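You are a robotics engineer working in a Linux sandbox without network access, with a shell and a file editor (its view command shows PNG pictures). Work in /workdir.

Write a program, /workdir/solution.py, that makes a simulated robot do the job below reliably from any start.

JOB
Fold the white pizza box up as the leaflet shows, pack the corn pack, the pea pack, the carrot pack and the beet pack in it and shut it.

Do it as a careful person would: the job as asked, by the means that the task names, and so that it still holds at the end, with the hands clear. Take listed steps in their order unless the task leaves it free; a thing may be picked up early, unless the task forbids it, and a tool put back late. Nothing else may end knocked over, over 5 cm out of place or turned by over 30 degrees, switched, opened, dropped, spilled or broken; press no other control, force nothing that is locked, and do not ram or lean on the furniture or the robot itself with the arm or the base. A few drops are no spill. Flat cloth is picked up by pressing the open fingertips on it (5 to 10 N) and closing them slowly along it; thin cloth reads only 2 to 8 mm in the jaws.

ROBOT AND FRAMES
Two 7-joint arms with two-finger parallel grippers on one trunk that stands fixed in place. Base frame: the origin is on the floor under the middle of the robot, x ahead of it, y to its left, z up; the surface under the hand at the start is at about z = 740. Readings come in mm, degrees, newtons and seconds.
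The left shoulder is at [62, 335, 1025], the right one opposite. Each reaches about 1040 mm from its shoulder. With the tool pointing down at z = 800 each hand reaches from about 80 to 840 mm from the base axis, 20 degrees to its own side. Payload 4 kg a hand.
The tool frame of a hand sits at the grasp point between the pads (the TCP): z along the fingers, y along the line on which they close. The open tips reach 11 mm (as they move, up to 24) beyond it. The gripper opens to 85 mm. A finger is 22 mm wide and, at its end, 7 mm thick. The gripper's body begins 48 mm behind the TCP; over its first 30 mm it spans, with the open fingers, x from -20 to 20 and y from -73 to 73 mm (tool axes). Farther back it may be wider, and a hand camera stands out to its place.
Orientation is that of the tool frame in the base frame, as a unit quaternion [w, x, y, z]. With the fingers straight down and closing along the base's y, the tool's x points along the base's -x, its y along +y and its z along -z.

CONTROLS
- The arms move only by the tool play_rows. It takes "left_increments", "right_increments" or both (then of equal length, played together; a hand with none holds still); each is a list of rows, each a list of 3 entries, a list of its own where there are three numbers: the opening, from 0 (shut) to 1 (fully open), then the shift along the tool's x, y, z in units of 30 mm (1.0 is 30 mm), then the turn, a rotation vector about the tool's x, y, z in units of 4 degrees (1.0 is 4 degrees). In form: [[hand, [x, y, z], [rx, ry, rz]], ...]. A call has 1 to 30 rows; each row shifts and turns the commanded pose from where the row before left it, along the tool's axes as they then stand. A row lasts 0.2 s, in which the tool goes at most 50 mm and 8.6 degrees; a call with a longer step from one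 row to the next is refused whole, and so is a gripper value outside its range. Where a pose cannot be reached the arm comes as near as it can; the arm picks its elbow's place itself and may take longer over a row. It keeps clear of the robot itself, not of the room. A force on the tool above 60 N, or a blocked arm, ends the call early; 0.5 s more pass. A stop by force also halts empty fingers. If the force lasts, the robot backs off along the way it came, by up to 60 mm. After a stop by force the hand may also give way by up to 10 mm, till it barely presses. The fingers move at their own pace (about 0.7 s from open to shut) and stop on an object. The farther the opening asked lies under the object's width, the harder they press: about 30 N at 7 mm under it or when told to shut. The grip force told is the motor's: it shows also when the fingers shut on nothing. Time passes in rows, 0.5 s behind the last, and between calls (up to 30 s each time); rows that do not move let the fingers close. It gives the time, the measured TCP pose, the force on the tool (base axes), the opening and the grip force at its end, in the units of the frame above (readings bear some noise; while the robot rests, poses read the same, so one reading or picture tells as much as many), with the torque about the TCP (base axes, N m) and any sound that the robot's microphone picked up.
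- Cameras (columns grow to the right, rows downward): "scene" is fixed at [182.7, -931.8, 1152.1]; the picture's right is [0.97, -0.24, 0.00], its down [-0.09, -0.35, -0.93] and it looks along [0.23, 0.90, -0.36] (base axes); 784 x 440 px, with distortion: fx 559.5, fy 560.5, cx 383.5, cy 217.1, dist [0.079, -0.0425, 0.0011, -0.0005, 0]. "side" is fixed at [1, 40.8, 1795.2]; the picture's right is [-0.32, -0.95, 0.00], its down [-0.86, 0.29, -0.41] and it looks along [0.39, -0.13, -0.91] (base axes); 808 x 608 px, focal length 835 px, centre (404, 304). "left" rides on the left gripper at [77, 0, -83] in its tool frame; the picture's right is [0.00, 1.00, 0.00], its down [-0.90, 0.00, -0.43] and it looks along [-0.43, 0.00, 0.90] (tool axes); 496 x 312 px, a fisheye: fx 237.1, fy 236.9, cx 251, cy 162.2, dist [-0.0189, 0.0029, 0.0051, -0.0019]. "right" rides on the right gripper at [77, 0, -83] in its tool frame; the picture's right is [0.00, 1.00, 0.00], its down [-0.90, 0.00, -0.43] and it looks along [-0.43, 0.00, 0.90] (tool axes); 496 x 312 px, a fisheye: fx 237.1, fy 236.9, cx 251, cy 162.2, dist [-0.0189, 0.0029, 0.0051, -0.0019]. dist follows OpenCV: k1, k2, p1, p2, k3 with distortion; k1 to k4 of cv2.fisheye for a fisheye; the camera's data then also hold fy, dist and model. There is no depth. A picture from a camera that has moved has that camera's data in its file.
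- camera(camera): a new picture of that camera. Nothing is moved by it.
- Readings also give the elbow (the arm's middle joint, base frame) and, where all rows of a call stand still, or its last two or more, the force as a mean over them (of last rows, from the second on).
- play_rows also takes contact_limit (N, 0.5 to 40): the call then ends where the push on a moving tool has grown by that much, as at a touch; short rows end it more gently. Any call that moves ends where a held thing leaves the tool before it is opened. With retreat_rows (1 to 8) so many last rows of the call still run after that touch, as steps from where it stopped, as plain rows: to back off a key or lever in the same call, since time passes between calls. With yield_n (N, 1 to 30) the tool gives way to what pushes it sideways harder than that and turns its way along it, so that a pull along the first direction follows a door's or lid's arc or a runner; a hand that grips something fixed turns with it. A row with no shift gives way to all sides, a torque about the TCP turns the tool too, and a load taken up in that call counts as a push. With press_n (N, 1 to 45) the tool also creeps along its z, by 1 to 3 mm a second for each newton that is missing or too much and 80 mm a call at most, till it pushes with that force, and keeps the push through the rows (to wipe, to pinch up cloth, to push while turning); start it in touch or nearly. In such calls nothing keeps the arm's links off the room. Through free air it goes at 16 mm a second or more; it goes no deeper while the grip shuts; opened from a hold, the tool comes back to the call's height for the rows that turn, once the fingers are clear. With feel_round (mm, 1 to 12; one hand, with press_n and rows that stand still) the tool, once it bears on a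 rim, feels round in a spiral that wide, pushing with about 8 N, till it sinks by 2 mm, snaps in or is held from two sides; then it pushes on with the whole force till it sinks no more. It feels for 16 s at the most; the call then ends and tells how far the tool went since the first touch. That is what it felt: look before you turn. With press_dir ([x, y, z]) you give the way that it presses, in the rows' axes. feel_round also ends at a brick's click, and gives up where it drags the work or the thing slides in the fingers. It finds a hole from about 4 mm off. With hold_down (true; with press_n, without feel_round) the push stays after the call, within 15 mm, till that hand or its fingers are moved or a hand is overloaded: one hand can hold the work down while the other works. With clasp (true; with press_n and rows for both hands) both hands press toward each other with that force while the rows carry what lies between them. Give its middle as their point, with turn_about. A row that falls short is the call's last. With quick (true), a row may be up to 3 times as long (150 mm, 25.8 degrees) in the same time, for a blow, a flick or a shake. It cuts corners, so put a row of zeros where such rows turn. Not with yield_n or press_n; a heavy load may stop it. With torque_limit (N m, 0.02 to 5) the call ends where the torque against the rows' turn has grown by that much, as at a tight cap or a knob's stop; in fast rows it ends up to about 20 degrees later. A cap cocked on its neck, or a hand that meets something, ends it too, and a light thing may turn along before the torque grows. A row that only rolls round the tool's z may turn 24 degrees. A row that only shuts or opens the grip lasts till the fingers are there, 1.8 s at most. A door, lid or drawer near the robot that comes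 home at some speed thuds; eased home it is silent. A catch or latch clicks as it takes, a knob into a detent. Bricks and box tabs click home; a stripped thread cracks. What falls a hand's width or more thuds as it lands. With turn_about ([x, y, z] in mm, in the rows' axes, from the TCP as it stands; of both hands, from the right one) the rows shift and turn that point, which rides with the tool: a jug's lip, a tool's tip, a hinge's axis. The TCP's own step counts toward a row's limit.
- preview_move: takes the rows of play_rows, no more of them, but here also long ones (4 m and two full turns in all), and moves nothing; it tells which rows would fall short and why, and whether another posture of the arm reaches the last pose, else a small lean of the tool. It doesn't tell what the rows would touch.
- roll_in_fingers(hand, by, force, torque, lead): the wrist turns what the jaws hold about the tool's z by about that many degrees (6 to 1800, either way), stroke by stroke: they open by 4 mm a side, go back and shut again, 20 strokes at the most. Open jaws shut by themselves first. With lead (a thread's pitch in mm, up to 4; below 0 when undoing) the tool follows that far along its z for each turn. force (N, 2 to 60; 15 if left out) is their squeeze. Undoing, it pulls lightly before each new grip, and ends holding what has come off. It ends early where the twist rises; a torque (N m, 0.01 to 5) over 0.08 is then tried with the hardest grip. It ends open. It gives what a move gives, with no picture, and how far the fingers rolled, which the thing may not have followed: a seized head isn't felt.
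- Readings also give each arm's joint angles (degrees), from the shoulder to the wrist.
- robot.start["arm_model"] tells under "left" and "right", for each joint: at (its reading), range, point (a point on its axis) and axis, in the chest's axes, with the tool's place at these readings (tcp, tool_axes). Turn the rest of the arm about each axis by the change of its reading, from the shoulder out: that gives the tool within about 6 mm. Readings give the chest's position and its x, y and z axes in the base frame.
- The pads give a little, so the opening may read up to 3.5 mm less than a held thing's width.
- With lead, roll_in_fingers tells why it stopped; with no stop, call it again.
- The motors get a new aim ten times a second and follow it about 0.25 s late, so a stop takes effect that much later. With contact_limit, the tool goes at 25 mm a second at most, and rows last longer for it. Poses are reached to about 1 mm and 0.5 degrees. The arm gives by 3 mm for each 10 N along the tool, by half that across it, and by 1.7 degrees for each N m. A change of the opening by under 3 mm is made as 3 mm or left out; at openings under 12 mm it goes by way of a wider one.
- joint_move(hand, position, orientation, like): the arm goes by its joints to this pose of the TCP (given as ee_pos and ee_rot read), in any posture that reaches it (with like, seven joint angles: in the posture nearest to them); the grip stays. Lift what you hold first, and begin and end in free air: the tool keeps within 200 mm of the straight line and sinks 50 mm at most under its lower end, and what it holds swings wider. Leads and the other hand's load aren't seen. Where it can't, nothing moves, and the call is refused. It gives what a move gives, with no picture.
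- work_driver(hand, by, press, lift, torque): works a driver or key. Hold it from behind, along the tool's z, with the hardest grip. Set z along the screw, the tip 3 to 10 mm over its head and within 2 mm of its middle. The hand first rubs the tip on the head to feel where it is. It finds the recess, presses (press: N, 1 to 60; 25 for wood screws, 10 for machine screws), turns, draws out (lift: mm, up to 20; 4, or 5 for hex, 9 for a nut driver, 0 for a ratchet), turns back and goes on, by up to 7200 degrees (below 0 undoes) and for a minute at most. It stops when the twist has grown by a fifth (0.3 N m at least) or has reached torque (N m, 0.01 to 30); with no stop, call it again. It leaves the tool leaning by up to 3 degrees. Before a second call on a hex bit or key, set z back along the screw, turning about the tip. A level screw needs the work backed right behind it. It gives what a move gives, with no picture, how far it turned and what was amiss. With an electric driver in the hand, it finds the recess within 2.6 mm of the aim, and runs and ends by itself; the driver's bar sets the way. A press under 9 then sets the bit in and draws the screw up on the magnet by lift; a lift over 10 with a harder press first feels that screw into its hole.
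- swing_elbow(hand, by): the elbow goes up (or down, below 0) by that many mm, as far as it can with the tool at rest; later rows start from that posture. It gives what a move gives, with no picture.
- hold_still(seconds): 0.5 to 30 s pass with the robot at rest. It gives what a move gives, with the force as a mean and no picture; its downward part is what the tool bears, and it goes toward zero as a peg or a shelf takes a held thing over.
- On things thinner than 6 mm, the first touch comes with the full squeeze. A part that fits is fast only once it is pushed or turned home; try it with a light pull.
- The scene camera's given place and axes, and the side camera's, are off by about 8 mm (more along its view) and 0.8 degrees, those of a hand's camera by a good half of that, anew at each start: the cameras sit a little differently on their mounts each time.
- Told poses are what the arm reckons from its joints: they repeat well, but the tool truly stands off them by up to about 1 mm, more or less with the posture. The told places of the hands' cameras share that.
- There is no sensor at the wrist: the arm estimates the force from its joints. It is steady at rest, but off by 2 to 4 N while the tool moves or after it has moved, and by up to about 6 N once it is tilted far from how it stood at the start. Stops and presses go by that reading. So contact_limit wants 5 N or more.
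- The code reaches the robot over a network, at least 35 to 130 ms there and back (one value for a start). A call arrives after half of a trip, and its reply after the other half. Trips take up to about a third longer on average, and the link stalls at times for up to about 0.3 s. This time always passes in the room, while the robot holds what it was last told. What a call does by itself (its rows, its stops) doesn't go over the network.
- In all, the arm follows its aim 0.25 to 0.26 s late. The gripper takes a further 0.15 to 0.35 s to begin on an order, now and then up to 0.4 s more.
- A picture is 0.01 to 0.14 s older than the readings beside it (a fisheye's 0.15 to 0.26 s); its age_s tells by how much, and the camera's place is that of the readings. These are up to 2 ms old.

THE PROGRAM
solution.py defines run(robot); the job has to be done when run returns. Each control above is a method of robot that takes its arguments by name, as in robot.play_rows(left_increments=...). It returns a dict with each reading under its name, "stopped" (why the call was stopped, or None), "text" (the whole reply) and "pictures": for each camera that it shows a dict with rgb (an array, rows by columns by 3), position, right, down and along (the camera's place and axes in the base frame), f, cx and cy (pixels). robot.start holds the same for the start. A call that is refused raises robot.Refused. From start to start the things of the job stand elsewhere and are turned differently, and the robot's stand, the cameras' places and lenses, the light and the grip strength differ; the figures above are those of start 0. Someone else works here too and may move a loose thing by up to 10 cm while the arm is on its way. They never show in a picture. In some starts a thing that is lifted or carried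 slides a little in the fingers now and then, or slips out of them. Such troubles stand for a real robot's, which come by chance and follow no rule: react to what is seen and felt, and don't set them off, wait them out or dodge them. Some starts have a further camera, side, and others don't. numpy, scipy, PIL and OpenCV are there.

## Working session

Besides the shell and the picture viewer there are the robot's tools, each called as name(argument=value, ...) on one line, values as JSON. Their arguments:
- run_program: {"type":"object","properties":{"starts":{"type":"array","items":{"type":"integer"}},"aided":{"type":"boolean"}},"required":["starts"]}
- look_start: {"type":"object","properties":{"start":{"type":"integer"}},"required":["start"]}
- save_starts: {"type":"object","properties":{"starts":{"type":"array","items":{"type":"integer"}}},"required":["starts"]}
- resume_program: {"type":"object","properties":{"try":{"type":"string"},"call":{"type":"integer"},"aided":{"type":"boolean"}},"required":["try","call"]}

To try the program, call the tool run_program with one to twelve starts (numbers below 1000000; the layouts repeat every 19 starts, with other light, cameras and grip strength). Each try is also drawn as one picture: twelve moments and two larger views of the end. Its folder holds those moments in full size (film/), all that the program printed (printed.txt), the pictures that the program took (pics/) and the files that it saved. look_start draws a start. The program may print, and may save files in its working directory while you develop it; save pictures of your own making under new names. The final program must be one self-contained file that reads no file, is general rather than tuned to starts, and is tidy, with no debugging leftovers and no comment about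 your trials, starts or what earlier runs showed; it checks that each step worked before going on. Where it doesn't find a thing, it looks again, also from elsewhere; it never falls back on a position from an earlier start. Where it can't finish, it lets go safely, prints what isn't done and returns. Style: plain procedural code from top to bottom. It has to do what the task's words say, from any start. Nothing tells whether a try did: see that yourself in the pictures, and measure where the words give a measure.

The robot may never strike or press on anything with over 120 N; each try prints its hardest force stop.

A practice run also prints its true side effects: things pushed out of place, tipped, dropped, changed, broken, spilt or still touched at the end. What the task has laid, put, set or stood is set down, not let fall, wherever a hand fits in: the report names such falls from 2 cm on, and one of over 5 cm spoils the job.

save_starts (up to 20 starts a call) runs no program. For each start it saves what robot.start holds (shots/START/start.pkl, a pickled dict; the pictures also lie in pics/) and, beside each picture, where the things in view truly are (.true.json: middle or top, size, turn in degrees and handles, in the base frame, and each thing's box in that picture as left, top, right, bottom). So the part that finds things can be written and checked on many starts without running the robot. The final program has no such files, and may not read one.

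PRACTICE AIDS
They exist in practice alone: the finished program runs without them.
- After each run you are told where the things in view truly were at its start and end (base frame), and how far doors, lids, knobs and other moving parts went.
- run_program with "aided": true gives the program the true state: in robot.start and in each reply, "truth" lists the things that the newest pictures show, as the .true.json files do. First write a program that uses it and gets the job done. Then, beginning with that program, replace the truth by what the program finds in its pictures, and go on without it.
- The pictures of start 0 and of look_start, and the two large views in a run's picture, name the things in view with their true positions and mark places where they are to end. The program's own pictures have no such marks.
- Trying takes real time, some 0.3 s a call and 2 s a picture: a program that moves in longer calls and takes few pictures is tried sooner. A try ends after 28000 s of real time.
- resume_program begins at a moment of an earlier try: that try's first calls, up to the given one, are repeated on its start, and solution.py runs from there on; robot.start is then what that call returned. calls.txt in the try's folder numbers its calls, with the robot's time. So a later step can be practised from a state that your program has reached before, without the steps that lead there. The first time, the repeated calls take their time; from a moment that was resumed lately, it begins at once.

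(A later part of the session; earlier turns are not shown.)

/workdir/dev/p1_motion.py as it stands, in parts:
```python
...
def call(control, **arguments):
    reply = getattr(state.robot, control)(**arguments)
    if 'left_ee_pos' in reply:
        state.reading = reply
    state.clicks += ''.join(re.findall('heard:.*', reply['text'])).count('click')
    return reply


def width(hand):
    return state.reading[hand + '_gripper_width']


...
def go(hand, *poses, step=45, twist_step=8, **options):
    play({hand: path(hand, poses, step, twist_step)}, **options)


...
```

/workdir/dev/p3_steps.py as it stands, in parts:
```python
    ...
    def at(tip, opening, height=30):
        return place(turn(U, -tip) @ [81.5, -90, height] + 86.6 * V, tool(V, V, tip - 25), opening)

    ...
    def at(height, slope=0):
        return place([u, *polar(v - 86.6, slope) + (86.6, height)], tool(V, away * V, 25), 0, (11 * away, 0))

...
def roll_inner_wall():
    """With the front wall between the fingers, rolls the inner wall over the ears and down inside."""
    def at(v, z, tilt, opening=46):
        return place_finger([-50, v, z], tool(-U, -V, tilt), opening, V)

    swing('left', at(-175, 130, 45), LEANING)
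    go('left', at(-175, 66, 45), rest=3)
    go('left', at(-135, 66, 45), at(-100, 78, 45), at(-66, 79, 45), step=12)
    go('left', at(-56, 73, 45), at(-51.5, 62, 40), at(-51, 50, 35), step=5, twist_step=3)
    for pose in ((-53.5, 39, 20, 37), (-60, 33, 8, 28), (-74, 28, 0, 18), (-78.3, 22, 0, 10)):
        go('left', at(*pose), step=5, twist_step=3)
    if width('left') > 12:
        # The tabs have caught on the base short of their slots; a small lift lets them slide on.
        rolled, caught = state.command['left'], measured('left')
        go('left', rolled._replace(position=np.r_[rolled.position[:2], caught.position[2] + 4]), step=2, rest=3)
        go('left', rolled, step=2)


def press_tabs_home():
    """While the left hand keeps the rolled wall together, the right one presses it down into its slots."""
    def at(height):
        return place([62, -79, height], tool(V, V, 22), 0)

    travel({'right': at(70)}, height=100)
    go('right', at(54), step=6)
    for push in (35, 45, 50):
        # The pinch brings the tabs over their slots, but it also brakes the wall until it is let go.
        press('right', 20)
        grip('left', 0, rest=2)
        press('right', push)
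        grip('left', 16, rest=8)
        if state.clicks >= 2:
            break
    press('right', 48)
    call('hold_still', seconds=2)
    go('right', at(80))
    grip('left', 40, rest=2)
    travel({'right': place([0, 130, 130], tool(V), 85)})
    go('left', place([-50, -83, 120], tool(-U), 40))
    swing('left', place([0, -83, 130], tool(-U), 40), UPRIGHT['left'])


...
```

```bash
cd /workdir && grep -nE "roll_inner|press_tabs|raise_front|Setback" runs/049_start125/log.txt | cut -d: -f2- | cut -c1-170 | head -120
```

```text
231 346s raise_front_wall:6 L tip 0,-156,17 F 0,-1,0 w85.1 WT=1 IW=14 corn=313,224,753/-105/0 pea =289,150,753/-110/0 carr=404,195,753/-112/0 beet=380,120,753/-106/0 
232 352s raise_front_wall:8 L tip -1,-34,92 F -2,-3,1 w85.1 FFE=90 NFE=90 FRW=90 WT=7 IW=22 
233 355s raise_front_wall:9 L tip -0,-130,113 F 1,-0,-1 w85.1 FFE=88 NFE=88 FRW=47 WT=1 IW=15 
238 363s roll_inner_wall:5 L tip -50,-198,121 F -2,-2,1 w85.1 q 8,38,-1,111,-68,49,48 box=421,-157/180/t0 
239 364s roll_inner_wall:6 L tip -50,-192,50 F 0,-1,1 w46.5  
240 367s roll_inner_wall:7 L tip -51,-83,63 F -1,-5,-1 w47.1 FFE=92 NFE=92 FRW=91 WT=11 IW=28 
241 369s roll_inner_wall:8 L tip -50,-70,40 F 0,-3,4 w47.1 FFE=97 NFE=98 WT=60 IW=34 
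242 371s roll_inner_wall:10 L tip -50,-68,38 F 1,0,3 w38.0 FS=86 NS=86 FFE=95 NFE=95 WT=62 IW=47 box=421,-157/179/t0 STOP stopped in row 5 (left hand): the held thing lef
243 372s roll_inner_wall:10 L tip -50,-70,34 F -1,1,4 w37.5 R tip -0,25,7 F 0,3,30 w0.0 FFE=94 NFE=94 FRW=90 WT=67 IW=51 
244 374s roll_inner_wall:10 L tip -50,-74,31 F -0,-2,4 w28.1 FS=88 NS=88 FFE=90 NFE=90 FRW=88 WT=78 IW=59 
245 376s roll_inner_wall:10 L tip -50,-79,30 F 0,0,2 w19.6 WT=80 IW=77 box=421,-157/180/t0 STOP stopped in row 3 (left hand): the held thing left the tool; the commanded 
246 377s roll_inner_wall:10 L tip -50,-81,29 F -1,4,3 w19.1 R tip 0,25,7 F 2,2,31 w0.0 FFE=89 NFE=89 IW=81 box=421,-156/180/t0 
247 378s roll_inner_wall:10 L tip -50,-81,28 F 2,0,11 w15.2 FFE=90 NFE=90 FRW=89 IW=86 
248 380s press_tabs_home:5 R tip 61,-79,69 F -4,1,0 w0.0 IW=87 
249 381s press_tabs_home:6 R tip 63,-79,54 F -1,0,1 w0.0  
250 382s press_tabs_home:9 R tip 62,-79,53 F -0,4,13 w0.0  
251 383s press_tabs_home:9 R tip 62,-79,53 F 1,4,17 w0.0  
252 384s press_tabs_home:9 R tip 62,-80,53 F 1,4,20 w0.0  
253 385s press_tabs_home:10 L tip -50,-81,28 F 2,0,12 w15.2  
254 386s press_tabs_home:11 R tip 62,-80,52 F 3,7,34 w0.0  
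255 389s press_tabs_home:12 L tip -51,-81,28 F -1,-1,-1 w16.1 FS=89 NS=89 WT=82 IW=85 box=421,-156/179/t0 
256 390s press_tabs_home:9 R tip 62,-80,52 F 1,1,22 w0.0 IW=84 
257 390s press_tabs_home:9 R tip 61,-80,52 F 0,1,20 w0.0  
258 392s press_tabs_home:10 L tip -51,-81,28 F -0,-1,-1 w15.2  
259 393s press_tabs_home:11 R tip 61,-80,52 F 3,4,43 w0.0  
260 395s press_tabs_home:12 L tip -50,-82,28 F 1,-1,-1 w16.3 WT=84 IW=81 
261 396s press_tabs_home:9 R tip 61,-80,52 F 0,2,22 w0.0  
262 398s press_tabs_home:10 L tip -50,-81,28 F 1,-2,0 w15.6 IW=82 
263 399s press_tabs_home:11 R tip 61,-80,52 F 3,6,46 w0.0  
264 402s press_tabs_home:12 L tip -50,-81,28 F 0,-2,1 w16.3 WT=86 IW=78 box=422,-156/179/t0 
265 402s press_tabs_home:15 R tip 61,-81,51 F 4,6,51 w0.0 BW=-1 
266 405s press_tabs_home:16 WT=87 IW=77 BW=0 box=422,-155/179/t0 
267 406s press_tabs_home:17 R tip 62,-79,79 F -2,1,-1 w0.0 WT=81 IW=85 box=423,-156/179/t0 
268 408s press_tabs_home:18 L tip -51,-82,29 F -1,-1,1 w40.5 FS=88 NS=88 FFE=89 NFE=89 FRW=86 WT=71 IW=68 box=423,-153/179/t0 
269 410s press_tabs_home:19 R tip -0,130,130 F -1,1,1 w85.1 WT=70 box=423,-152/180/t0 
270 412s press_tabs_home:20 L tip -50,-84,119 F -1,-1,-1 w40.5 FS=85 FFE=88 NFE=88 FRW=52 WT=50 IW=51 
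271 414s press_tabs_home:21 L tip -1,-83,131 F -1,-2,-1 w40.5 q 47,39,-2,79,1,62,-48 NS=85 
## Setback: the tabs of the front wall have not clicked home
308 469s roll_inner_wall:5 L tip -50,-198,122 F 1,-2,0 w85.1 q 6,37,3,113,-67,52,50  
309 471s roll_inner_wall:6 L tip -50,-191,49 F -2,-1,1 w46.5  
310 474s roll_inner_wall:7 L tip -50,-82,64 F -0,-4,4 w48.8 FS=84 FFE=93 NFE=89 FRW=72 WT=61 IW=44 
311 476s roll_inner_wall:8 L tip -51,-70,39 F 0,-3,6 w49.2 FS=85 FFE=90 NFE=90 FRW=88 WT=55 IW=52 
312 478s roll_inner_wall:10 L tip -51,-72,37 F 1,-7,5 w42.8 FS=86 NS=86 FFE=94 NFE=94 FRW=91 WT=57 IW=65 
313 480s roll_inner_wall:10 L tip -51,-74,38 F 2,-7,10 w40.7 IW=71 
314 481s roll_inner_wall:10 L tip -52,-80,36 F 1,-2,9 w39.6 FFE=91 NFE=91 FRW=89 WT=60 IW=84 
315 482s roll_inner_wall:10 L tip -52,-80,32 F 2,-2,12 w40.0 FS=87 NS=87 FFE=92 NFE=92 FRW=91 WT=61 IW=90 
316 485s press_tabs_home:5 R tip 63,-79,70 F -2,-2,1 w0.0 FS=88 NS=88 WT=69 IW=91 
317 486s press_tabs_home:6 R tip 62,-79,54 F 1,2,2 w0.0 FRW=90 WT=74 IW=86 
318 487s press_tabs_home:9 R tip 62,-79,53 F -0,2,10 w0.0 FS=89 NS=89 FFE=91 NFE=91 WT=88 IW=73 
319 488s press_tabs_home:9 R tip 62,-80,52 F 3,2,19 w0.0 FS=90 NS=90 FFE=90 NFE=90 FRW=89 WT=93 IW=68 
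320 494s press_tabs_home:10 L tip -52,-82,26 F 0,-2,5 w38.9 WT=94 IW=67 
321 495s press_tabs_home:11 R tip 62,-80,52 F 5,4,34 w0.0 IW=66 
322 496s press_tabs_home:12 L tip -52,-79,32 F 2,-2,4 w30.8 FS=89 NS=89 WT=91 IW=65 box=421,-121/180/t0 STOP stopped in row 1 (left hand): the held thing left the tool; t
323 499s press_tabs_home:12 L tip -52,-80,28 F -1,0,9 w32.9 R tip 62,-80,51 F 4,5,32 w0.0 FS=90 NS=90 WT=97 IW=62 
324 500s press_tabs_home:9 R tip 62,-80,51 F 2,4,21 w0.0  
325 506s press_tabs_home:10 L tip -52,-80,28 F -1,0,9 w32.9  
326 506s press_tabs_home:11 R tip 62,-81,51 F 4,7,42 w0.0 box=421,-120/180/t0 
327 515s press_tabs_home:12 L tip -53,-79,31 F -1,-2,2 w30.8 IW=55 box=422,-120/180/t0 
328 516s press_tabs_home:9 R tip 61,-81,51 F 1,1,23 w0.0  
329 517s press_tabs_home:9 R tip 61,-81,51 F 0,2,19 w0.0  
330 523s press_tabs_home:10 L tip -53,-79,31 F -1,-2,3 w30.4  
331 524s press_tabs_home:11 R tip 61,-82,51 F 3,7,43 w0.0  
332 525s press_tabs_home:11 R tip 60,-82,51 F 4,7,50 w0.0  
333 532s press_tabs_home:12 L tip -53,-79,31 F -2,-2,2 w30.4 IW=54 box=422,-119/180/t0 
334 534s press_tabs_home:16  
335 535s press_tabs_home:17 R tip 61,-79,79 F -3,0,1 w0.0 FS=89 NS=89 FRW=88 WT=92 IW=58 
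336 542s press_tabs_home:18 L tip -52,-77,36 F 0,-0,5 w45.5 FFE=89 NFE=89 FRW=84 WT=72 IW=55 BW=-1 box=423,-109/180/t0 
337 544s press_tabs_home:19 R tip -1,130,129 F -1,0,1 w84.9 BW=0 
338 545s press_tabs_home:20 L tip -50,-85,117 F -1,-1,-1 w40.5 FS=85 FFE=88 NFE=88 FRW=52 WT=58 IW=52 box=422,-106/181/t0 
339 548s press_tabs_home:21 L tip -1,-83,130 F -0,-1,-0 w40.5 q 44,36,-2,85,1,59,-47 NS=85 
## Setback: the tabs of the front wall have not clicked home
375 602s roll_inner_wall:5 L tip -50,-199,122 F -0,-1,1 w85.1 q 10,37,11,113,-69,57,53 box=423,-111/180/t0 
376 603s roll_inner_wall:6 L tip -49,-192,50 F -0,-1,1 w46.5  
377 606s roll_inner_wall:7 L tip -49,-82,62 F -1,-2,0 w46.7 FRW=75 WT=55 
378 608s roll_inner_wall:8 L tip -50,-70,36 F -1,-4,3 w46.7 NFE=89 FRW=83 WT=56 
379 610s roll_inner_wall:10 L tip -50,-71,33 F -0,-3,1 w37.5 FFE=90 NFE=90 FRW=87 WT=60 IW=62 
380 611s roll_inner_wall:10 L tip -49,-74,30 F -1,-4,0 w28.8 FS=87 NS=87 FRW=88 WT=64 IW=74 
381 613s roll_inner_wall:10 L tip -50,-79,29 F -0,-1,1 w19.1 WT=68 IW=90 box=424,-111/180/t0 STOP stopped in row 3 (left hand): the held thing left the tool; the commande
382 614s roll_inner_wall:10 L tip -50,-80,29 F 1,3,0 w18.4 R tip -0,24,7 F 5,3,30 w0.0 FS=88 NS=88 WT=70 
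383 615s roll_inner_wall:10 L tip -50,-82,27 F 2,-1,7 w14.0 FRW=89 WT=76 IW=94 
384 617s press_tabs_home:5 R tip 62,-79,70 F -1,0,1 w0.0  
385 618s press_tabs_home:6 R tip 61,-79,54 F -1,2,2 w0.0  
386 619s press_tabs_home:9 R tip 61,-80,53 F 1,2,12 w0.0  
387 620s press_tabs_home:9 R tip 61,-79,53 F 2,4,19 w0.0  
388 621s press_tabs_home:10 L tip -50,-82,27 F 2,-1,9 w14.0  
389 622s press_tabs_home:11 R tip 61,-80,53 F 4,7,32 w0.0  
390 625s press_tabs_home:12 L tip -50,-82,27 F -0,-1,1 w16.1 WT=77 IW=92 BW=-1 box=424,-109/180/t1 
391 626s press_tabs_home:9 R tip 61,-80,53 F -0,2,21 w0.0 WT=78 BW=0 box=424,-110/180/t0 
392 628s press_tabs_home:10 L tip -50,-82,27 F -0,-1,1 w14.5 WT=77 
393 629s press_tabs_home:11 R tip 61,-80,53 F 4,7,43 w0.0  
394 631s press_tabs_home:12 L tip -50,-82,27 F 1,-0,-0 w16.1 WT=79 IW=90 BW=-1 
395 632s press_tabs_home:9 R tip 60,-81,53 F 1,1,21 w0.0 IW=89 BW=0 
396 634s press_tabs_home:10 L tip -50,-82,27 F 1,-1,0 w14.7 WT=78 IW=90 
397 635s press_tabs_home:11 R tip 60,-81,53 F 6,7,48 w0.0 WT=79 
398 637s press_tabs_home:12 L tip -50,-82,27 F 1,-1,-0 w15.6 IW=89 BW=-1 
399 640s press_tabs_home:16 WT=81 IW=86 BW=0 box=424,-109/180/t0 
400 641s press_tabs_home:17 R tip 61,-79,79 F -1,1,-1 w0.0 WT=80 IW=84 
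401 642s press_tabs_home:18 L tip -50,-82,28 F 1,-1,1 w40.7 FFE=89 NFE=89 FRW=86 WT=72 IW=67 box=425,-107/180/t0 
402 645s press_tabs_home:19 R tip -1,130,130 F 1,-1,0 w85.1 box=424,-107/180/t0 
403 647s press_tabs_home:20 L tip -50,-84,119 F -0,-1,-1 w40.7 FS=85 FFE=88 NFE=88 NBE=88 FRW=52 WT=58 IW=55 box=425,-108/180/t0 
404 649s press_tabs_home:21 L tip -0,-83,130 F -0,-1,0 w40.7 q 44,35,-2,87,1,58,-45 NS=85 
## Setback: the tabs of the front wall have not clicked home
440 704s roll_inner_wall:5 L tip -50,-199,122 F -1,-1,0 w84.9 q 10,37,11,113,-69,57,53  
441 706s roll_inner_wall:6 L tip -49,-191,50 F -1,-1,1 w46.0 box=424,-111/180/t0 
442 709s roll_inner_wall:7 L tip -51,-83,62 F -1,-3,1 w46.0 FRW=75 WT=54 
443 711s roll_inner_wall:8 L tip -51,-71,35 F 0,-3,2 w46.5 FRW=82 WT=55 
444 713s roll_inner_wall:10 L tip -51,-72,32 F 1,-2,1 w37.3 FS=86 NS=86 FFE=89 NFE=89 FRW=87 WT=60 IW=64 
445 714s roll_inner_wall:10 L tip -51,-75,31 F 1,-3,3 w28.1 FRW=88 WT=59 IW=81 
446 716s roll_inner_wall:10 L tip -51,-80,29 F 0,4,0 w19.1 FS=87 NS=87 WT=62 IW=96 
447 716s roll_inner_wall:10 L tip -51,-82,25 F 2,-1,6 w12.0 FS=88 NS=88 FFE=90 NFE=90 FRW=90 WT=70 IW=104 
448 719s press_tabs_home:5 R tip 61,-79,70 F -1,2,2 w0.0  
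449 720s press_tabs_home:6 R tip 62,-79,54 F -1,-0,1 w0.0  
450 721s press_tabs_home:9 R tip 62,-79,54 F 0,2,14 w0.0  
451 722s press_tabs_home:9 R tip 62,-79,53 F 1,3,19 w0.0  
452 723s press_tabs_home:10 L tip -52,-83,23 F 2,-1,4 w12.0 IW=105 
453 724s press_tabs_home:11 R tip 62,-80,53 F 3,5,30 w0.0  
454 725s press_tabs_home:11 R tip 62,-80,53 F 3,6,34 w0.0  
455 728s press_tabs_home:12 L tip -52,-83,24 F 2,-1,-1 w15.6 FRW=89 WT=71 IW=104 BW=-1 box=424,-109/180/t1 
456 729s press_tabs_home:9 R tip 61,-80,53 F 1,3,23 w0.0 IW=103 BW=0 box=424,-110/180/t0 
457 730s press_tabs_home:9 R tip 61,-80,54 F 1,2,19 w0.0  
```

```bash
cd /workdir && for r in runs/04[239]_start*; do echo "== $r"; grep -E "roll_inner" $r/log.txt | head -8 | tail -6 | cut -c1-130 | sed -E 's/^[0-9]+ [0-9]+s roll_inner_wall://' | awk '{printf "%s | ", $0} END {print ""}' | sed -E 's/ (NS|FS|NFE|FFE|NBE|FBE|box|BW|LID)=[^ ]+//g; s/L tip //g'; done
```

```text
== runs/042_start12
7 -50,-82,63 F 2,-2,2 w46.4 FRW=80 WT=6 IW=59  | 8 -51,-70,38 F 1,-0,5 w46.8 FRW=90 WT=12 IW=90  | 10 -51,-71,33 F 1,0,4 w36.8 WT=10 IW=111  | 10 -52,-74,33 F 2,-1,5 w29.2 WT=12 IW=120  | 10 -52,-78,32 F 1,6,5 w23.2 WT=23 IW=122  | 10 -51,-81,30 F 4,1,13 w17.2 WT=33 IW=125  | 
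== runs/042_start13
7 -51,-83,63 F -2,-3,3 w46.3 FRW=91 WT=11 IW=29  | 8 -51,-69,42 F 0,-3,9 w47.6 FRW=92 WT=55 IW=37  | 10 -51,-70,41 F 2,-4,13 w38.7 FRW=91 WT=40 IW=70  | 10 -51,-73,34 F -1,-3,6 w28.9 WT=48 IW=83  | 10 -51,-79,32 F -1,3,5 w19.5 FRW=89 WT=49 IW=104  | 10 -51,-81,30 F 0,-2,13 w15.6 WT=52 IW=112  | 
== runs/042_start15
7 -51,-83,64 F 1,-3,1 w47.1 FRW=91 WT=12 IW=27  | 8 -51,-68,42 F 1,-2,6 w48.7 FRW=92 WT=58 IW=33  | 10 -51,-69,43 F 3,-4,13 w40.0 FRW=91 WT=44 IW=61  | 10 -52,-72,35 F -0,-2,6 w29.4 WT=54 IW=76  | 10 -52,-79,33 F -3,1,5 w19.2 FRW=89 WT=53 IW=101  | 10 -52,-81,30 F -1,-1,9 w13.9 FRW=90 WT=56 IW=112  | 
== runs/042_start16
7 -51,-83,64 F -0,-5,-4 w46.9 FRW=91 WT=14 IW=23  | 8 -51,-69,42 F -0,-5,5 w47.9 WT=58 IW=32  | 10 -51,-69,41 F 2,-4,11 w39.4 WT=43 IW=67  | 10 -51,-73,34 F -1,-2,2 w29.2 FRW=90 WT=50 IW=84  | 10 -51,-79,31 F -0,3,3 w18.4 FRW=89 WT=51 IW=105  | 10 -51,-81,28 F 1,-1,7 w13.9 FRW=90 WT=54 IW=114  | 
== runs/043_start112
7 -50,-83,63 F 1,-1,-1 w46.4 FRW=91 WT=11 IW=27  | 8 -50,-69,41 F 1,-2,6 w47.7 FRW=92 WT=57 IW=34  | 10 -50,-68,43 F 4,-5,12 w40.1 FRW=91 WT=46 IW=57  | 10 -50,-72,35 F 1,-1,5 w29.6 WT=53 IW=76  | 10 -50,-78,32 F -1,3,6 w20.7 FRW=88 WT=52 IW=98  | 10 -50,-81,30 F 3,-3,13 w13.7 FRW=90 WT=56 IW=112  | 
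== runs/043_start113
7 -50,-82,64 F -1,-0,5 w46.7 FRW=91 WT=12 IW=24  | 8 -50,-69,42 F 1,-2,10 w47.4 FRW=92 WT=56 IW=33  | 10 -50,-68,44 F 4,-3,19 w39.7 FRW=91 WT=45 IW=54  | 10 -50,-72,36 F 1,-2,10 w29.1 WT=47 IW=80  | 10 -50,-78,34 F -1,3,8 w21.1 FRW=88 IW=100  | 10 -50,-81,31 F 3,-3,11 w13.4 FRW=90 WT=54 IW=114  | 
== runs/043_start114
7 -50,-83,64 F -3,-4,-1 w46.9 FRW=91 WT=12 IW=26  | 8 -51,-68,43 F 0,-2,8 w48.3 FRW=92 WT=53 IW=37  | 10 -51,-69,41 F 2,-4,11 w40.5 FRW=91 WT=39 IW=70  | 10 -51,-73,35 F 1,-2,5 w29.2 WT=46 IW=85  | 10 -51,-78,32 F -1,5,3 w22.1 FRW=89 IW=102  | 10 -51,-80,31 F 2,-0,13 w16.7 WT=48 IW=112  | 
== runs/043_start115
7 -50,-83,63 F -1,-3,2 w46.5 FRW=91 WT=14 IW=22  | 8 -50,-68,43 F 0,-2,12 w47.9 WT=56 IW=35  | 10 -51,-69,44 F -0,0,2 w36.0 WT=48 IW=51 STOP stopped in row  | 10 -50,-69,35 F 0,1,6 w36.3 R tip -1,25,7 F 2,3,31 w0.0 WT=54 IW=67  | 10 -50,-73,32 F -1,1,5 w26.4 FRW=88 IW=87  | 10 -49,-76,30 F 1,1,2 w19.1 FRW=89 WT=53 IW=103 STOP stopped in row 3 (left hand): | 
== runs/043_start116
7 -50,-83,64 F -0,-3,1 w47.2 FRW=91 WT=11 IW=26  | 8 -51,-69,43 F 1,-3,9 w48.9 FRW=92 WT=54 IW=35  | 10 -51,-69,45 F 3,-5,17 w41.2 FRW=91 WT=44 IW=56  | 10 -51,-74,36 F 1,-4,9 w28.4 WT=48 IW=81  | 10 -51,-79,34 F -2,3,7 w20.9 FRW=89 WT=49 IW=101  | 10 -51,-81,32 F 4,-3,17 w16.4 WT=50 IW=110  | 
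== runs/043_start117
7 -50,-83,63 F 2,-4,-1 w47.1 FRW=91 WT=12 IW=28  | 8 -51,-69,43 F 4,-5,9 w47.9 FRW=92 WT=56 IW=34  | 10 -51,-69,47 F 6,-10,20 w40.3 WT=54 IW=39  | 10 -51,-72,50 F 7,-11,28 w30.0 WT=49 IW=49  | 10 -51,-76,49 F 8,-2,30 w25.1 FRW=91 WT=14 IW=98  | 10 -51,-83,27 F 1,-5,7 w10.6 FRW=90 WT=55 IW=120  | 
== runs/049_start118
7 -50,-83,64 F -0,-4,2 w47.2 FRW=91 WT=13 IW=24  | 8 -51,-69,43 F 2,-3,10 w48.5 FRW=92 WT=58 IW=31  | 10 -51,-68,46 F 2,-2,3 w37.5 FRW=91 WT=52 IW=44 STOP stopped in | 10 -51,-70,36 F -2,0,6 w38.0 R tip -1,25,7 F 3,9,37 w0.0 WT=55 IW=66  | 10 -50,-72,33 F -1,-1,5 w28.5 FRW=90 WT=56 IW=79  | 10 -50,-76,31 F 0,-1,1 w19.5 FRW=89 IW=99 STOP stoppe | 
== runs/049_start119
7 -50,-83,63 F -1,-3,3 w46.8 FRW=91 WT=12 IW=26  | 8 -50,-68,42 F 2,-1,9 w48.4 FRW=92 WT=56 IW=33  | 10 -51,-67,45 F 1,-2,6 w37.5 IW=31 STOP stopped in row 2 | 10 -51,-68,42 F 2,-1,18 w36.9 R tip -1,24,7 F 2,3,30 w0.0 FRW=91 WT=40 IW=68  | 10 -49,-72,32 F 1,2,7 w28.8 FRW=88 WT=57 IW=81  | 10 -50,-76,30 F 2,8,5 w20.1 FRW=89 WT=55 IW=99  | 
== runs/049_start120
7 -51,-83,64 F 2,-3,0 w47.3 FRW=91 WT=13 IW=24  | 8 -51,-68,42 F 1,-3,8 w48.4 FRW=92 WT=58 IW=31  | 10 -51,-68,42 F 3,-4,14 w38.7 FRW=91 WT=41 IW=67  | 10 -51,-72,34 F 0,-2,6 w29.1 WT=53 IW=79  | 10 -51,-78,32 F -1,4,6 w19.2 FRW=89 IW=102  | 10 -51,-80,29 F 1,-2,13 w14.3 WT=56 IW=112  | 
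== runs/049_start121
7 -50,-83,64 F 2,-1,1 w46.8 FRW=91 WT=11 IW=26  | 8 -50,-69,41 F 3,-2,7 w47.2 WT=59 IW=33  | 10 -51,-70,39 F 4,-4,10 w35.2 WT=47 IW=63  | 10 -51,-74,34 F 1,-3,4 w26.8 WT=53 IW=82  | 10 -49,-79,30 F -0,0,-2 w17.6 FRW=89 WT=49 IW=110 STOP stopped in row 3 ( | 10 -49,-80,30 F -1,-0,-2 w17.6 R tip -0,26,7 F -1,1,2 w0.0 STOP stopped in row  | 
== runs/049_start123
7 -50,-82,63 F -2,-2,0 w46.9 FRW=91 WT=12 IW=30  | 8 -50,-69,42 F -0,-2,8 w48.5 FRW=92 WT=55 IW=37  | 10 -51,-67,45 F -1,-0,4 w37.6 FRW=91 STOP stopped in row 3 (lef | 10 -50,-69,34 F -3,-0,5 w37.6 R tip 0,24,7 F 3,3,29 w0.0 WT=54 IW=68  | 10 -50,-71,32 F -1,1,4 w28.7 FRW=88 WT=55 IW=82  | 10 -50,-75,30 F -2,7,4 w20.8 FRW=89 WT=54 IW=100  | 
== runs/049_start125
7 -51,-83,63 F -1,-5,-1 w47.1 FRW=91 WT=11 IW=28  | 8 -50,-70,40 F 0,-3,4 w47.1 WT=60 IW=34  | 10 -50,-68,38 F 1,0,3 w38.0 WT=62 IW=47 STOP stopped  | 10 -50,-70,34 F -1,1,4 w37.5 R tip -0,25,7 F 0,3,30 w0.0 FRW=90 WT=67 IW=51  | 10 -50,-74,31 F -0,-2,4 w28.1 FRW=88 WT=78 IW=59  | 10 -50,-79,30 F 0,0,2 w19.6 WT=80 IW=77 STOP stopped in row 3 (left hand): the  | 
== runs/049_start128
7 -51,-83,63 F -3,-4,0 w46.7 FRW=91 WT=13 IW=24  | 8 -51,-69,42 F -0,-3,7 w47.6 FRW=92 WT=56 IW=31  | 10 -52,-69,44 F 1,-5,16 w39.1 WT=47 IW=51  | 10 -52,-72,45 F 3,-7,22 w30.7 FRW=91 WT=33 IW=76  | 10 -51,-80,32 F -1,0,4 w17.7 FRW=89 WT=56 IW=102  | 10 -51,-82,28 F 2,-3,11 w12.8 FRW=90 WT=59 IW=112  | 
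```

```bash
cd /workdir && python3 - <<'E'
import re
p='dev/p3_steps.py'; s=open(p).read()
a=s.index("    if width('left') > 12:\n        # The tabs have caught"); b=s.index("\n\ndef press_tabs_home")
s=s[:a]+s[b:]
s=s.replace("""    for pose in ((-53.5, 39, 20, 37), (-60, 33, 8, 28), (-74, 28, 0, 18), (-78.3, 22, 0, 10)):
""","""    # The jaws rise as they close, so that their friction lifts the tabs clear of the base.
    for pose in ((-53.5, 39, 20, 37), (-60, 31, 8, 28), (-74, 32, 0, 18), (-78.3, 34, 0, 10)):
""")
open(p,'w').write(s)
E
sed -n '/^def roll_inner_wall/,/^def press_tabs/p' dev/p3_steps.py; ./rs 049_start125 237 "roll_inner_wall(); press_tabs_home(); print('clicks', state.clicks)"; grep -E "roll_inner|press_tabs" runs/049_start128/log.txt | cut -c1-150; grep -E "roll_inner_wall:5" runs/04[239]*/log.txt | cut -c1-50; cat runs/049_start125/calls.txt | sed -n 232,240p
```

```text
def roll_inner_wall():
    """With the front wall between the fingers, rolls the inner wall over the ears and down inside."""
    def at(v, z, tilt, opening=46):
        return place_finger([-50, v, z], tool(-U, -V, tilt), opening, V)

    swing('left', at(-175, 130, 45), LEANING)
    go('left', at(-175, 66, 45), rest=3)
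    go('left', at(-135, 66, 45), at(-100, 78, 45), at(-66, 79, 45), step=12)
    go('left', at(-56, 73, 45), at(-51.5, 62, 40), at(-51, 50, 35), step=5, twist_step=3)
    # The jaws rise as they close, so that their friction lifts the tabs clear of the base.
    for pose in ((-53.5, 39, 20, 37), (-60, 31, 8, 28), (-74, 32, 0, 18), (-78.3, 34, 0, 10)):
        go('left', at(*pose), step=5, twist_step=3)


def press_tabs_home():
1206 solution.py
252 368s roll_inner_wall:5 L tip -50,-199,121 F -3,-0,1 w85.3 q 3,39,-0,108,-63,52,46  
253 369s roll_inner_wall:6 L tip -50,-191,50 F -2,-1,0 w46.4  
254 372s roll_inner_wall:7 L tip -51,-83,63 F -3,-4,0 w46.7 FS=83 FFE=97 NFE=98 FRW=91 WT=13 IW=24 
255 374s roll_inner_wall:8 L tip -51,-69,42 F -0,-3,7 w47.6 FFE=105 NFE=106 FRW=92 WT=56 IW=31 
256 376s roll_inner_wall:10 L tip -52,-69,44 F 1,-5,16 w39.1 FS=84 FFE=103 NFE=105 WT=47 IW=51 
257 378s roll_inner_wall:10 L tip -52,-72,45 F 3,-7,22 w30.7 NS=85 FFE=100 NFE=101 FRW=91 WT=33 IW=76 
258 379s roll_inner_wall:10 L tip -51,-80,32 F -1,0,4 w17.7 FS=87 NS=87 FFE=90 NFE=90 FRW=89 WT=56 IW=102 
259 380s roll_inner_wall:10 L tip -51,-82,28 F 2,-3,11 w12.8 FRW=90 WT=59 IW=112 
260 382s press_tabs_home:5 R tip 62,-79,69 F 0,1,1 w0.0 FS=88 NS=88 WT=58 IW=117 box=441,-122/180/t0 
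261 384s press_tabs_home:6 R tip 62,-79,56 F 0,1,5 w0.0  
262 385s press_tabs_home:9 R tip 62,-79,55 F 3,3,17 w0.0 WT=62 IW=114 
263 385s press_tabs_home:9 R tip 61,-80,55 F 3,3,20 w0.0 WT=70 IW=107 BW=-1 box=441,-121/180/t1 
264 387s press_tabs_home:10 L tip -51,-83,22 F -3,-1,4 w9.6 WT=73 box=441,-122/180/t0 
265 388s press_tabs_home:11 R tip 61,-80,54 F 7,5,34 w0.0 box=441,-121/180/t1 
266 391s press_tabs_home:12 L tip -51,-82,22 F -2,1,1 w16.5 FS=89 NS=89 WT=91 IW=89 box=441,-120/180/t1 heard: click, click 
267 392s press_tabs_home:15 R tip 61,-81,52 F 7,6,46 w0.0 FS=90 NS=90 WT=95 IW=85 BW=-2 box=441,-120/179/t1 
268 394s press_tabs_home:16 BW=-1 
269 395s press_tabs_home:17 R tip 61,-79,81 F -1,0,-1 w0.0 BW=0 box=441,-121/179/t0 
270 398s press_tabs_home:18 L tip -51,-82,23 F -2,1,1 w40.3  
271 400s press_tabs_home:19 R tip -1,130,131 F 1,-0,-0 w85.3  
272 401s press_tabs_home:20 L tip -50,-83,121 F 1,-1,2 w40.3  
273 404s press_tabs_home:21 L tip -0,-83,130 F -3,-1,-0 w40.3 q 43,38,-2,82,1,60,-45  
runs/042_start12/log.txt:254 351s roll_inner_wall:
runs/042_start13/log.txt:224 339s roll_inner_wall:
runs/042_start15/log.txt:213 330s roll_inner_wall:
runs/042_start16/log.txt:237 342s roll_inner_wall:
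runs/043_start112/log.txt:250 352s roll_inner_wall
runs/043_start113/log.txt:322 402s roll_inner_wall
runs/043_start114/log.txt:278 387s roll_inner_wall
runs/043_start115/log.txt:238 341s roll_inner_wall
runs/043_start116/log.txt:305 422s roll_inner_wall
runs/043_start117/log.txt:251 359s roll_inner_wall
runs/049_start118/log.txt:251 360s roll_inner_wall
runs/049_start119/log.txt:226 349s roll_inner_wall
runs/049_start120/log.txt:226 346s roll_inner_wall
runs/049_start121/log.txt:225 333s roll_inner_wall
runs/049_start123/log.txt:251 366s roll_inner_wall
runs/049_start125/log.txt:238 363s roll_inner_wall
runs/049_start125/log.txt:308 469s roll_inner_wall
runs/049_start125/log.txt:375 602s roll_inner_wall
runs/049_start125/log.txt:440 704s roll_inner_wall
runs/049_start128/log.txt:252 368s roll_inner_wall
232 352.3 s play_rows
233 354.6 s play_rows
234 356.3 s play_rows
235 356.4 s camera
236 356.5 s camera
237 356.7 s camera
238 362.9 s joint_move
239 364.5 s play_rows
240 367.2 s play_rows
```

resume_program(try="049_start125", call=237, aided=true)

```text
start 125: the program ran to its end; ended at 401 s after 24 calls; force stops 0; side effects: none; picture: runs/051_start125/film.png
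truly, at the start (base frame, mm): white pizza box middle [415.0, -205.0, 741.0], turned 161.0 degrees; corn pack middle [314.0, 223.0, 753.0], turned -106.0 degrees; white pizza box inside top [414.0, -207.0, 743.0], turned 161.0 degrees; pea pack middle [289.0, 149.0, 753.0], turned -111.0 degrees; carrot pack middle [405.0, 193.0, 753.0], turned -113.0 degrees; beet pack middle [380.0, 119.0, 753.0], turned -107.0 degrees; pack tray middle [347.0, 171.0, 745.0], turned -109.0 degrees; white pizza box front wall middle [451.0, -99.0, 741.0], turned to -0.0 degrees (shut 90.0, open 0.0); white pizza box wall top middle [460.0, -72.0, 741.0], turned to -0.0 degrees (shut 90.0, open 0.0); white pizza box inner wall middle [469.0, -46.0, 741.0], turned to 0.0 degrees (shut 90.0, open 0.0); box folding leaflet middle [686.0, -164.0, 873.0], turned -96.0 degrees; white pizza box left front ear middle [552.0, -133.0, 741.0], turned to -0.0 degrees (shut 90.0, open 0.0); white pizza box right front ear middle [350.0, -64.0, 741.0], turned to -0.0 degrees (shut 90.0, open 0.0); white pizza box left side middle [516.0, -239.0, 741.0], turned to -0.0 degrees (shut 90.0, open 0.0); white pizza box right side middle [314.0, -171.0, 741.0], turned to -0.0 degrees (shut 90.0, open 0.0); white pizza box back wall middle [379.0, -311.0, 741.0], turned to -0.0 degrees (shut 90.0, open 0.0)
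truly, at the end (base frame, mm): white pizza box middle [422.0, -155.0, 742.0], turned 179.0 degrees; corn pack middle [313.0, 224.0, 753.0], turned -105.0 degrees; white pizza box inside top [422.0, -157.0, 743.0], turned 179.0 degrees; pea pack middle [289.0, 150.0, 753.0], turned -110.0 degrees; carrot pack middle [404.0, 195.0, 753.0], turned -112.0 degrees; beet pack middle [380.0, 120.0, 753.0], turned -106.0 degrees; white pizza box wall top middle [423.0, -71.0, 791.0], turned to 95.0 degrees (shut 90.0, open 0.0); white pizza box front wall middle [423.0, -68.0, 767.0], turned to 89.5 degrees (shut 90.0, open 0.0); white pizza box inner wall middle [423.0, -75.0, 766.0], turned to 84.7 degrees (shut 90.0, open 0.0); white pizza box left back ear middle [474.0, -240.0, 767.0], turned to 87.9 degrees (shut 90.0, open 0.0); white pizza box right front ear middle [371.0, -70.0, 767.0], turned to 89.6 degrees (shut 90.0, open 0.0); white pizza box right back ear middle [366.0, -238.0, 767.0], turned to 88.8 degrees (shut 90.0, open 0.0); white pizza box left front ear middle [476.0, -73.0, 767.0], turned to 89.6 degrees (shut 90.0, open 0.0); white pizza box back wall middle [419.0, -267.0, 742.0], turned to -0.0 degrees (shut 90.0, open 0.0); white pizza box lid middle [417.0, -373.0, 741.0], turned to 0.0 degrees (shut 90.0, open 0.0); white pizza box right side middle [340.0, -153.0, 767.0], turned to 89.8 degrees (shut 90.0, open 0.0)
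truly, parts that move: white pizza box front wall turns from 90 (shut) to 0 (open) degrees: -0 at the start, -0 to 91.1 on the way, 89.5 at the end; white pizza box wall top turns from 90 (shut) to 0 (open) degrees: -0 at the start, -0 to 95.4 on the way, 95 at the end; white pizza box inner wall turns from 90 (shut) to 0 (open) degrees: 0 at the start, 0 to 111.8 on the way, 84.7 at the end; white pizza box left front ear turns from 90 (shut) to 0 (open) degrees: -0 at the start, -17.5 to 156.2 on the way, 89.6 at the end; white pizza box right front ear turns from 90 (shut) to 0 (open) degrees: -0 at the start, -19 to 156.6 on the way, 89.6 at the end; white pizza box left side turns from 90 (shut) to 0 (open) degrees: -0 at the start, -0 to 142.4 on the way, 89.8 at the end; white pizza box right side turns from 90 (shut) to 0 (open) degrees: -0 at the start, -0 to 143 on the way, 89.8 at the end; white pizza box back wall turns from 90 (shut) to 0 (open) degrees: -0 at the start, -1.1 to 0.2 on the way, -0 at the end
clicks 2
```

```bash
cd /workdir && ./lg 125 | cut -c1-140; ./rs 049_start128 251 "roll_inner_wall(); press_tabs_home(); print('clicks', state.clicks)"
```

```text
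238 362s roll_inner_wall:5 L tip -50,-199,121 F -0,-2,1 w85.1 q 8,38,-0,111,-68,49,47 FS=85 NS=85 FFE=88 NFE=88 FBE=88 NBE=89 FRW=47 WT=1 IW
239 364s roll_inner_wall:6 L tip -51,-191,50 F 0,-1,0 w46.5  
240 367s roll_inner_wall:7 L tip -51,-82,64 F -2,-4,1 w47.1 FFE=92 NFE=92 FRW=91 WT=12 IW=28 
241 369s roll_inner_wall:8 L tip -51,-68,40 F -1,-4,5 w45.5 FFE=100 NFE=101 WT=60 IW=34 
242 372s roll_inner_wall:11 L tip -50,-69,35 F -0,-2,1 w38.9 FS=86 NS=86 FFE=92 NFE=91 FRW=88 IW=56 STOP stopped in row 6 (left hand): the h
243 373s roll_inner_wall:11 L tip -50,-70,34 F 2,-2,4 w38.4 R tip -1,25,7 F 2,3,29 w0.0 FFE=91 WT=62 
244 374s roll_inner_wall:11 L tip -50,-73,31 F 2,-3,5 w29.2 FRW=89 WT=63 IW=73 
245 375s roll_inner_wall:11 L tip -50,-80,31 F -2,3,-1 w17.7 FS=87 NS=87 FFE=90 NFE=90 IW=97 
246 377s roll_inner_wall:11 L tip -50,-82,31 F -3,3,-4 w12.0 FS=88 NS=88 FRW=90 IW=109 
247 379s press_tabs_home:5 R tip 62,-79,69 F -1,2,0 w0.0 WT=62 IW=111 box=421,-155/180/t0 
248 380s press_tabs_home:6 R tip 62,-79,55 F -2,0,2 w0.0 IW=112 box=422,-155/180/t1 
249 381s press_tabs_home:9 R tip 61,-79,54 F 0,1,13 w0.0 box=422,-156/180/t0 
250 382s press_tabs_home:9 R tip 61,-79,54 F -1,4,17 w0.0 WT=70 IW=106 
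251 383s press_tabs_home:9 R tip 61,-79,53 F -0,4,19 w0.0 box=422,-156/179/t0 
252 384s press_tabs_home:10 L tip -51,-84,32 F -2,-1,-5 w9.2 IW=110 
253 385s press_tabs_home:11 R tip 60,-79,53 F 2,6,35 w0.0 WT=73 IW=108 BW=-1 
254 388s press_tabs_home:12 L tip -50,-83,34 F -0,1,1 w15.6 FS=90 NS=90 FRW=89 WT=94 IW=86 box=422,-154/179/t1 heard: click, click 
255 389s press_tabs_home:15 R tip 60,-80,50 F 4,7,49 w0.0 WT=95 IW=84 
256 392s press_tabs_home:16  
257 393s press_tabs_home:17 R tip 61,-79,80 F -0,-1,-0 w0.0 FRW=90 IW=85 BW=0 box=422,-155/179/t0 
258 394s press_tabs_home:18 L tip -51,-83,35 F 0,1,0 w40.5  
259 397s press_tabs_home:19 R tip -1,130,131 F 1,-0,0 w85.1  
260 399s press_tabs_home:20 L tip -50,-84,119 F 1,-3,-0 w40.5  
261 401s press_tabs_home:21 L tip -0,-83,130 F 1,-0,-0 w40.5 q 47,39,-2,79,2,62,-49  
## clicks 2
1206 solution.py
```

resume_program(try="049_start128", call=251, aided=true)

```text
start 128: the program ran to its end; ended at 417 s after 31 calls; force stops 0; side effects: none; picture: runs/052_start128/film.png
truly, at the start (base frame, mm): white pizza box middle [483.0, -72.0, 741.0], turned 180.0 degrees; corn pack middle [463.0, 331.0, 753.0], turned -167.0 degrees; white pizza box inside top [483.0, -74.0, 743.0], turned 180.0 degrees; pea pack middle [386.0, 318.0, 753.0], turned -172.0 degrees; carrot pack middle [478.0, 237.0, 753.0], turned -174.0 degrees; beet pack middle [401.0, 224.0, 753.0], turned -168.0 degrees; white pizza box right side middle [376.0, -72.0, 741.0], turned to -0.0 degrees (shut 90.0, open 0.0); white pizza box back wall middle [483.0, -184.0, 741.0], turned to -0.0 degrees (shut 90.0, open 0.0); pack tray middle [432.0, 278.0, 745.0], turned -170.0 degrees; white pizza box front wall middle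 [483.0, 40.0, 741.0], turned to -0.0 degrees (shut 90.0, open 0.0); white pizza box right back ear middle [376.0, -183.0, 741.0], turned to 0.0 degrees (shut 90.0, open 0.0); white pizza box left side middle [589.0, -72.0, 741.0], turned to -0.0 degrees (shut 90.0, open 0.0); white pizza box right front ear middle [376.0, 40.0, 741.0], turned to -0.0 degrees (shut 90.0, open 0.0); white pizza box wall top middle [483.0, 68.0, 741.0], turned to -0.0 degrees (shut 90.0, open 0.0); white pizza box left back ear middle [589.0, -183.0, 741.0], turned to 0.0 degrees (shut 90.0, open 0.0); white pizza box inner wall middle [483.0, 96.0, 741.0], turned to 0.0 degrees (shut 90.0, open 0.0)
truly, at the end (base frame, mm): white pizza box middle [442.0, -118.0, 742.0], turned 180.0 degrees; corn pack middle [463.0, 331.0, 753.0], turned -167.0 degrees; white pizza box inside top [442.0, -119.0, 743.0], turned 180.0 degrees; pea pack middle [386.0, 318.0, 753.0], turned -172.0 degrees; carrot pack middle [478.0, 237.0, 753.0], turned -174.0 degrees; beet pack middle [401.0, 224.0, 753.0], turned -168.0 degrees; white pizza box inner wall middle [442.0, -26.0, 793.0], turned to 68.2 degrees (shut 90.0, open 0.0); white pizza box wall top middle [442.0, -2.0, 785.0], turned to 47.2 degrees (shut 90.0, open 0.0); white pizza box front wall middle [442.0, -16.0, 762.0], turned to 52.9 degrees (shut 90.0, open 0.0); white pizza box right back ear middle [386.0, -202.0, 769.0], turned to 88.0 degrees (shut 90.0, open 0.0); white pizza box left back ear middle [497.0, -202.0, 769.0], turned to 88.8 degrees (shut 90.0, open 0.0); white pizza box right front ear middle [388.0, -33.0, 769.0], turned to 86.3 degrees (shut 90.0, open 0.0); white pizza box left front ear middle [497.0, -33.0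, 769.0], turned to 86.3 degrees (shut 90.0, open 0.0); white pizza box back wall middle [442.0, -229.0, 742.0], turned to 0.0 degrees (shut 90.0, open 0.0); white pizza box lid middle [442.0, -336.0, 742.0], turned to -0.0 degrees (shut 90.0, open 0.0); white pizza box right side middle [359.0, -118.0, 767.0], turned to 85.6 degrees (shut 90.0, open 0.0)
truly, parts that move: white pizza box right side turns from 90 (shut) to 0 (open) degrees: -0 at the start, -0 to 140.7 on the way, 85.6 at the end; white pizza box back wall turns from 90 (shut) to 0 (open) degrees: -0 at the start, -2.2 to -0 on the way, 0 at the end; white pizza box front wall turns from 90 (shut) to 0 (open) degrees: -0 at the start, -0 to 92 on the way, 52.9 at the end; white pizza box right back ear turns from 90 (shut) to 0 (open) degrees: 0 at the start, -12.8 to 156.9 on the way, 88 at the end; white pizza box left side turns from 90 (shut) to 0 (open) degrees: -0 at the start, -0 to 140.4 on the way, 85.6 at the end; white pizza box right front ear turns from 90 (shut) to 0 (open) degrees: -0 at the start, -12.9 to 156.7 on the way, 86.3 at the end; white pizza box wall top turns from 90 (shut) to 0 (open) degrees: -0 at the start, -0 to 88 on the way, 47.2 at the end; white pizza box left back ear turns from 90 (shut) to 0 (open) degrees: 0 at the start, -12 to 158.1 on the way, 88.8 at the end
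clicks 0
```

```bash
cd /workdir && ./lg 128 | cut -c1-140
```

```text
252 367s roll_inner_wall:5 L tip -50,-199,121 F -0,-0,-0 w85.3 q 3,39,-1,108,-63,52,47 FS=84 NS=84 FFE=88 NFE=88 FBE=89 NBE=88 FRW=47 WT=3 I
253 368s roll_inner_wall:6 L tip -49,-191,50 F -2,-0,-1 w46.4  
254 371s roll_inner_wall:7 L tip -50,-82,64 F -2,-3,1 w46.7 FS=83 FFE=98 NFE=98 FRW=91 WT=13 IW=24 
255 373s roll_inner_wall:8 L tip -51,-69,42 F 1,-3,8 w47.6 NS=83 FFE=106 NFE=107 FRW=92 WT=56 IW=31 
256 376s roll_inner_wall:11 L tip -51,-69,45 F -0,-7,18 w39.7 FS=84 NS=84 FFE=104 NFE=106 WT=46 IW=51 
257 377s roll_inner_wall:11 L tip -51,-72,45 F 4,-9,26 w30.4 NS=85 FFE=101 NFE=102 FRW=91 WT=32 IW=76 
258 379s roll_inner_wall:11 L tip -51,-80,36 F -2,1,6 w18.8 FS=86 NS=86 FFE=90 NFE=90 FRW=89 WT=50 IW=100 
259 381s roll_inner_wall:11 L tip -51,-82,36 F -3,1,4 w14.5 FS=87 NS=87 IW=112 
260 383s press_tabs_home:5 R tip 62,-79,70 F -0,1,0 w0.0 FRW=90 WT=49 IW=118 
261 384s press_tabs_home:6 R tip 61,-79,56 F 1,1,7 w0.0 IW=119 
262 385s press_tabs_home:9 R tip 62,-80,56 F 2,3,15 w0.0 FS=88 NS=88 
263 386s press_tabs_home:9 R tip 62,-80,55 F 3,3,20 w0.0 WT=50 
264 387s press_tabs_home:10 L tip -50,-84,35 F -2,-3,4 w8.7 FRW=91 WT=57 IW=122 BW=-1 box=441,-120/180/t1 
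265 388s press_tabs_home:11 R tip 61,-80,55 F 5,6,30 w0.0 FRW=90 WT=58 IW=121 
266 389s press_tabs_home:11 R tip 61,-80,55 F 6,7,35 w0.0 WT=59 IW=120 BW=-2 
267 392s press_tabs_home:12 L tip -51,-84,35 F -1,-2,2 w15.9 FS=89 NS=89 FRW=89 WT=88 IW=75 box=441,-119/180/t2 
268 393s press_tabs_home:9 R tip 60,-81,52 F 2,3,21 w0.0 BW=-1 box=441,-119/180/t1 
269 395s press_tabs_home:10 L tip -51,-84,35 F -3,-0,3 w13.6 WT=84 IW=81 BW=0 box=442,-120/180/t0 
270 396s press_tabs_home:11 R tip 60,-80,52 F 5,7,40 w0.0 box=442,-119/180/t0 
271 397s press_tabs_home:11 R tip 60,-81,52 F 6,8,45 w0.0  
272 399s press_tabs_home:12 L tip -50,-85,35 F -0,-2,1 w15.7 WT=85 IW=80 BW=-2 box=442,-118/180/t2 
273 400s press_tabs_home:9 R tip 60,-81,52 F 0,3,22 w0.0 WT=86 IW=79 BW=0 box=442,-119/180/t0 
274 402s press_tabs_home:10 L tip -50,-84,35 F 0,-1,2 w13.6 WT=83 IW=82 
275 403s press_tabs_home:11 R tip 60,-81,52 F 4,7,45 w0.0  
276 406s press_tabs_home:12 L tip -50,-85,35 F -0,-1,1 w16.5 FRW=88 WT=85 IW=80 BW=-1 box=442,-118/180/t1 
277 408s press_tabs_home:16 WT=87 IW=77 BW=0 box=442,-118/180/t0 
278 409s press_tabs_home:17 R tip 61,-79,79 F 1,3,-1 w0.0 FS=88 NS=88 FFE=89 NFE=89 WT=73 IW=84 box=443,-118/180/t0 
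279 411s press_tabs_home:18 L tip -51,-84,36 F -1,-0,1 w40.0 FRW=85 WT=56 IW=77 box=443,-117/180/t0 
280 413s press_tabs_home:19 R tip -0,129,129 F 1,-0,-0 w84.7  
281 414s press_tabs_home:20 L tip -50,-83,120 F -1,-2,1 w39.7 FS=86 FFE=86 NFE=86 FRW=53 WT=47 IW=68 box=442,-118/180/t0 
282 416s press_tabs_home:21 L tip -0,-83,129 F -2,-2,0 w39.7 q 43,38,-1,82,1,60,-44 NS=86 
## clicks 0
```

```bash
cd /workdir && python3 - <<'E'
p='dev/p3_steps.py'; s=open(p).read()
s=s.replace("""        go('left', at(*pose), step=5, twist_step=3)

""","""        go('left', at(*pose), step=5, twist_step=3)
    call('hold_still', seconds=3)
    go('left', at(-78.3, 22, 0, 10), step=2)

""")
open(p,'w').write(s)
E
./rs 049_start128 251 "roll_inner_wall(); press_tabs_home(); print('clicks', state.clicks)"
```

```text
1208 solution.py
```

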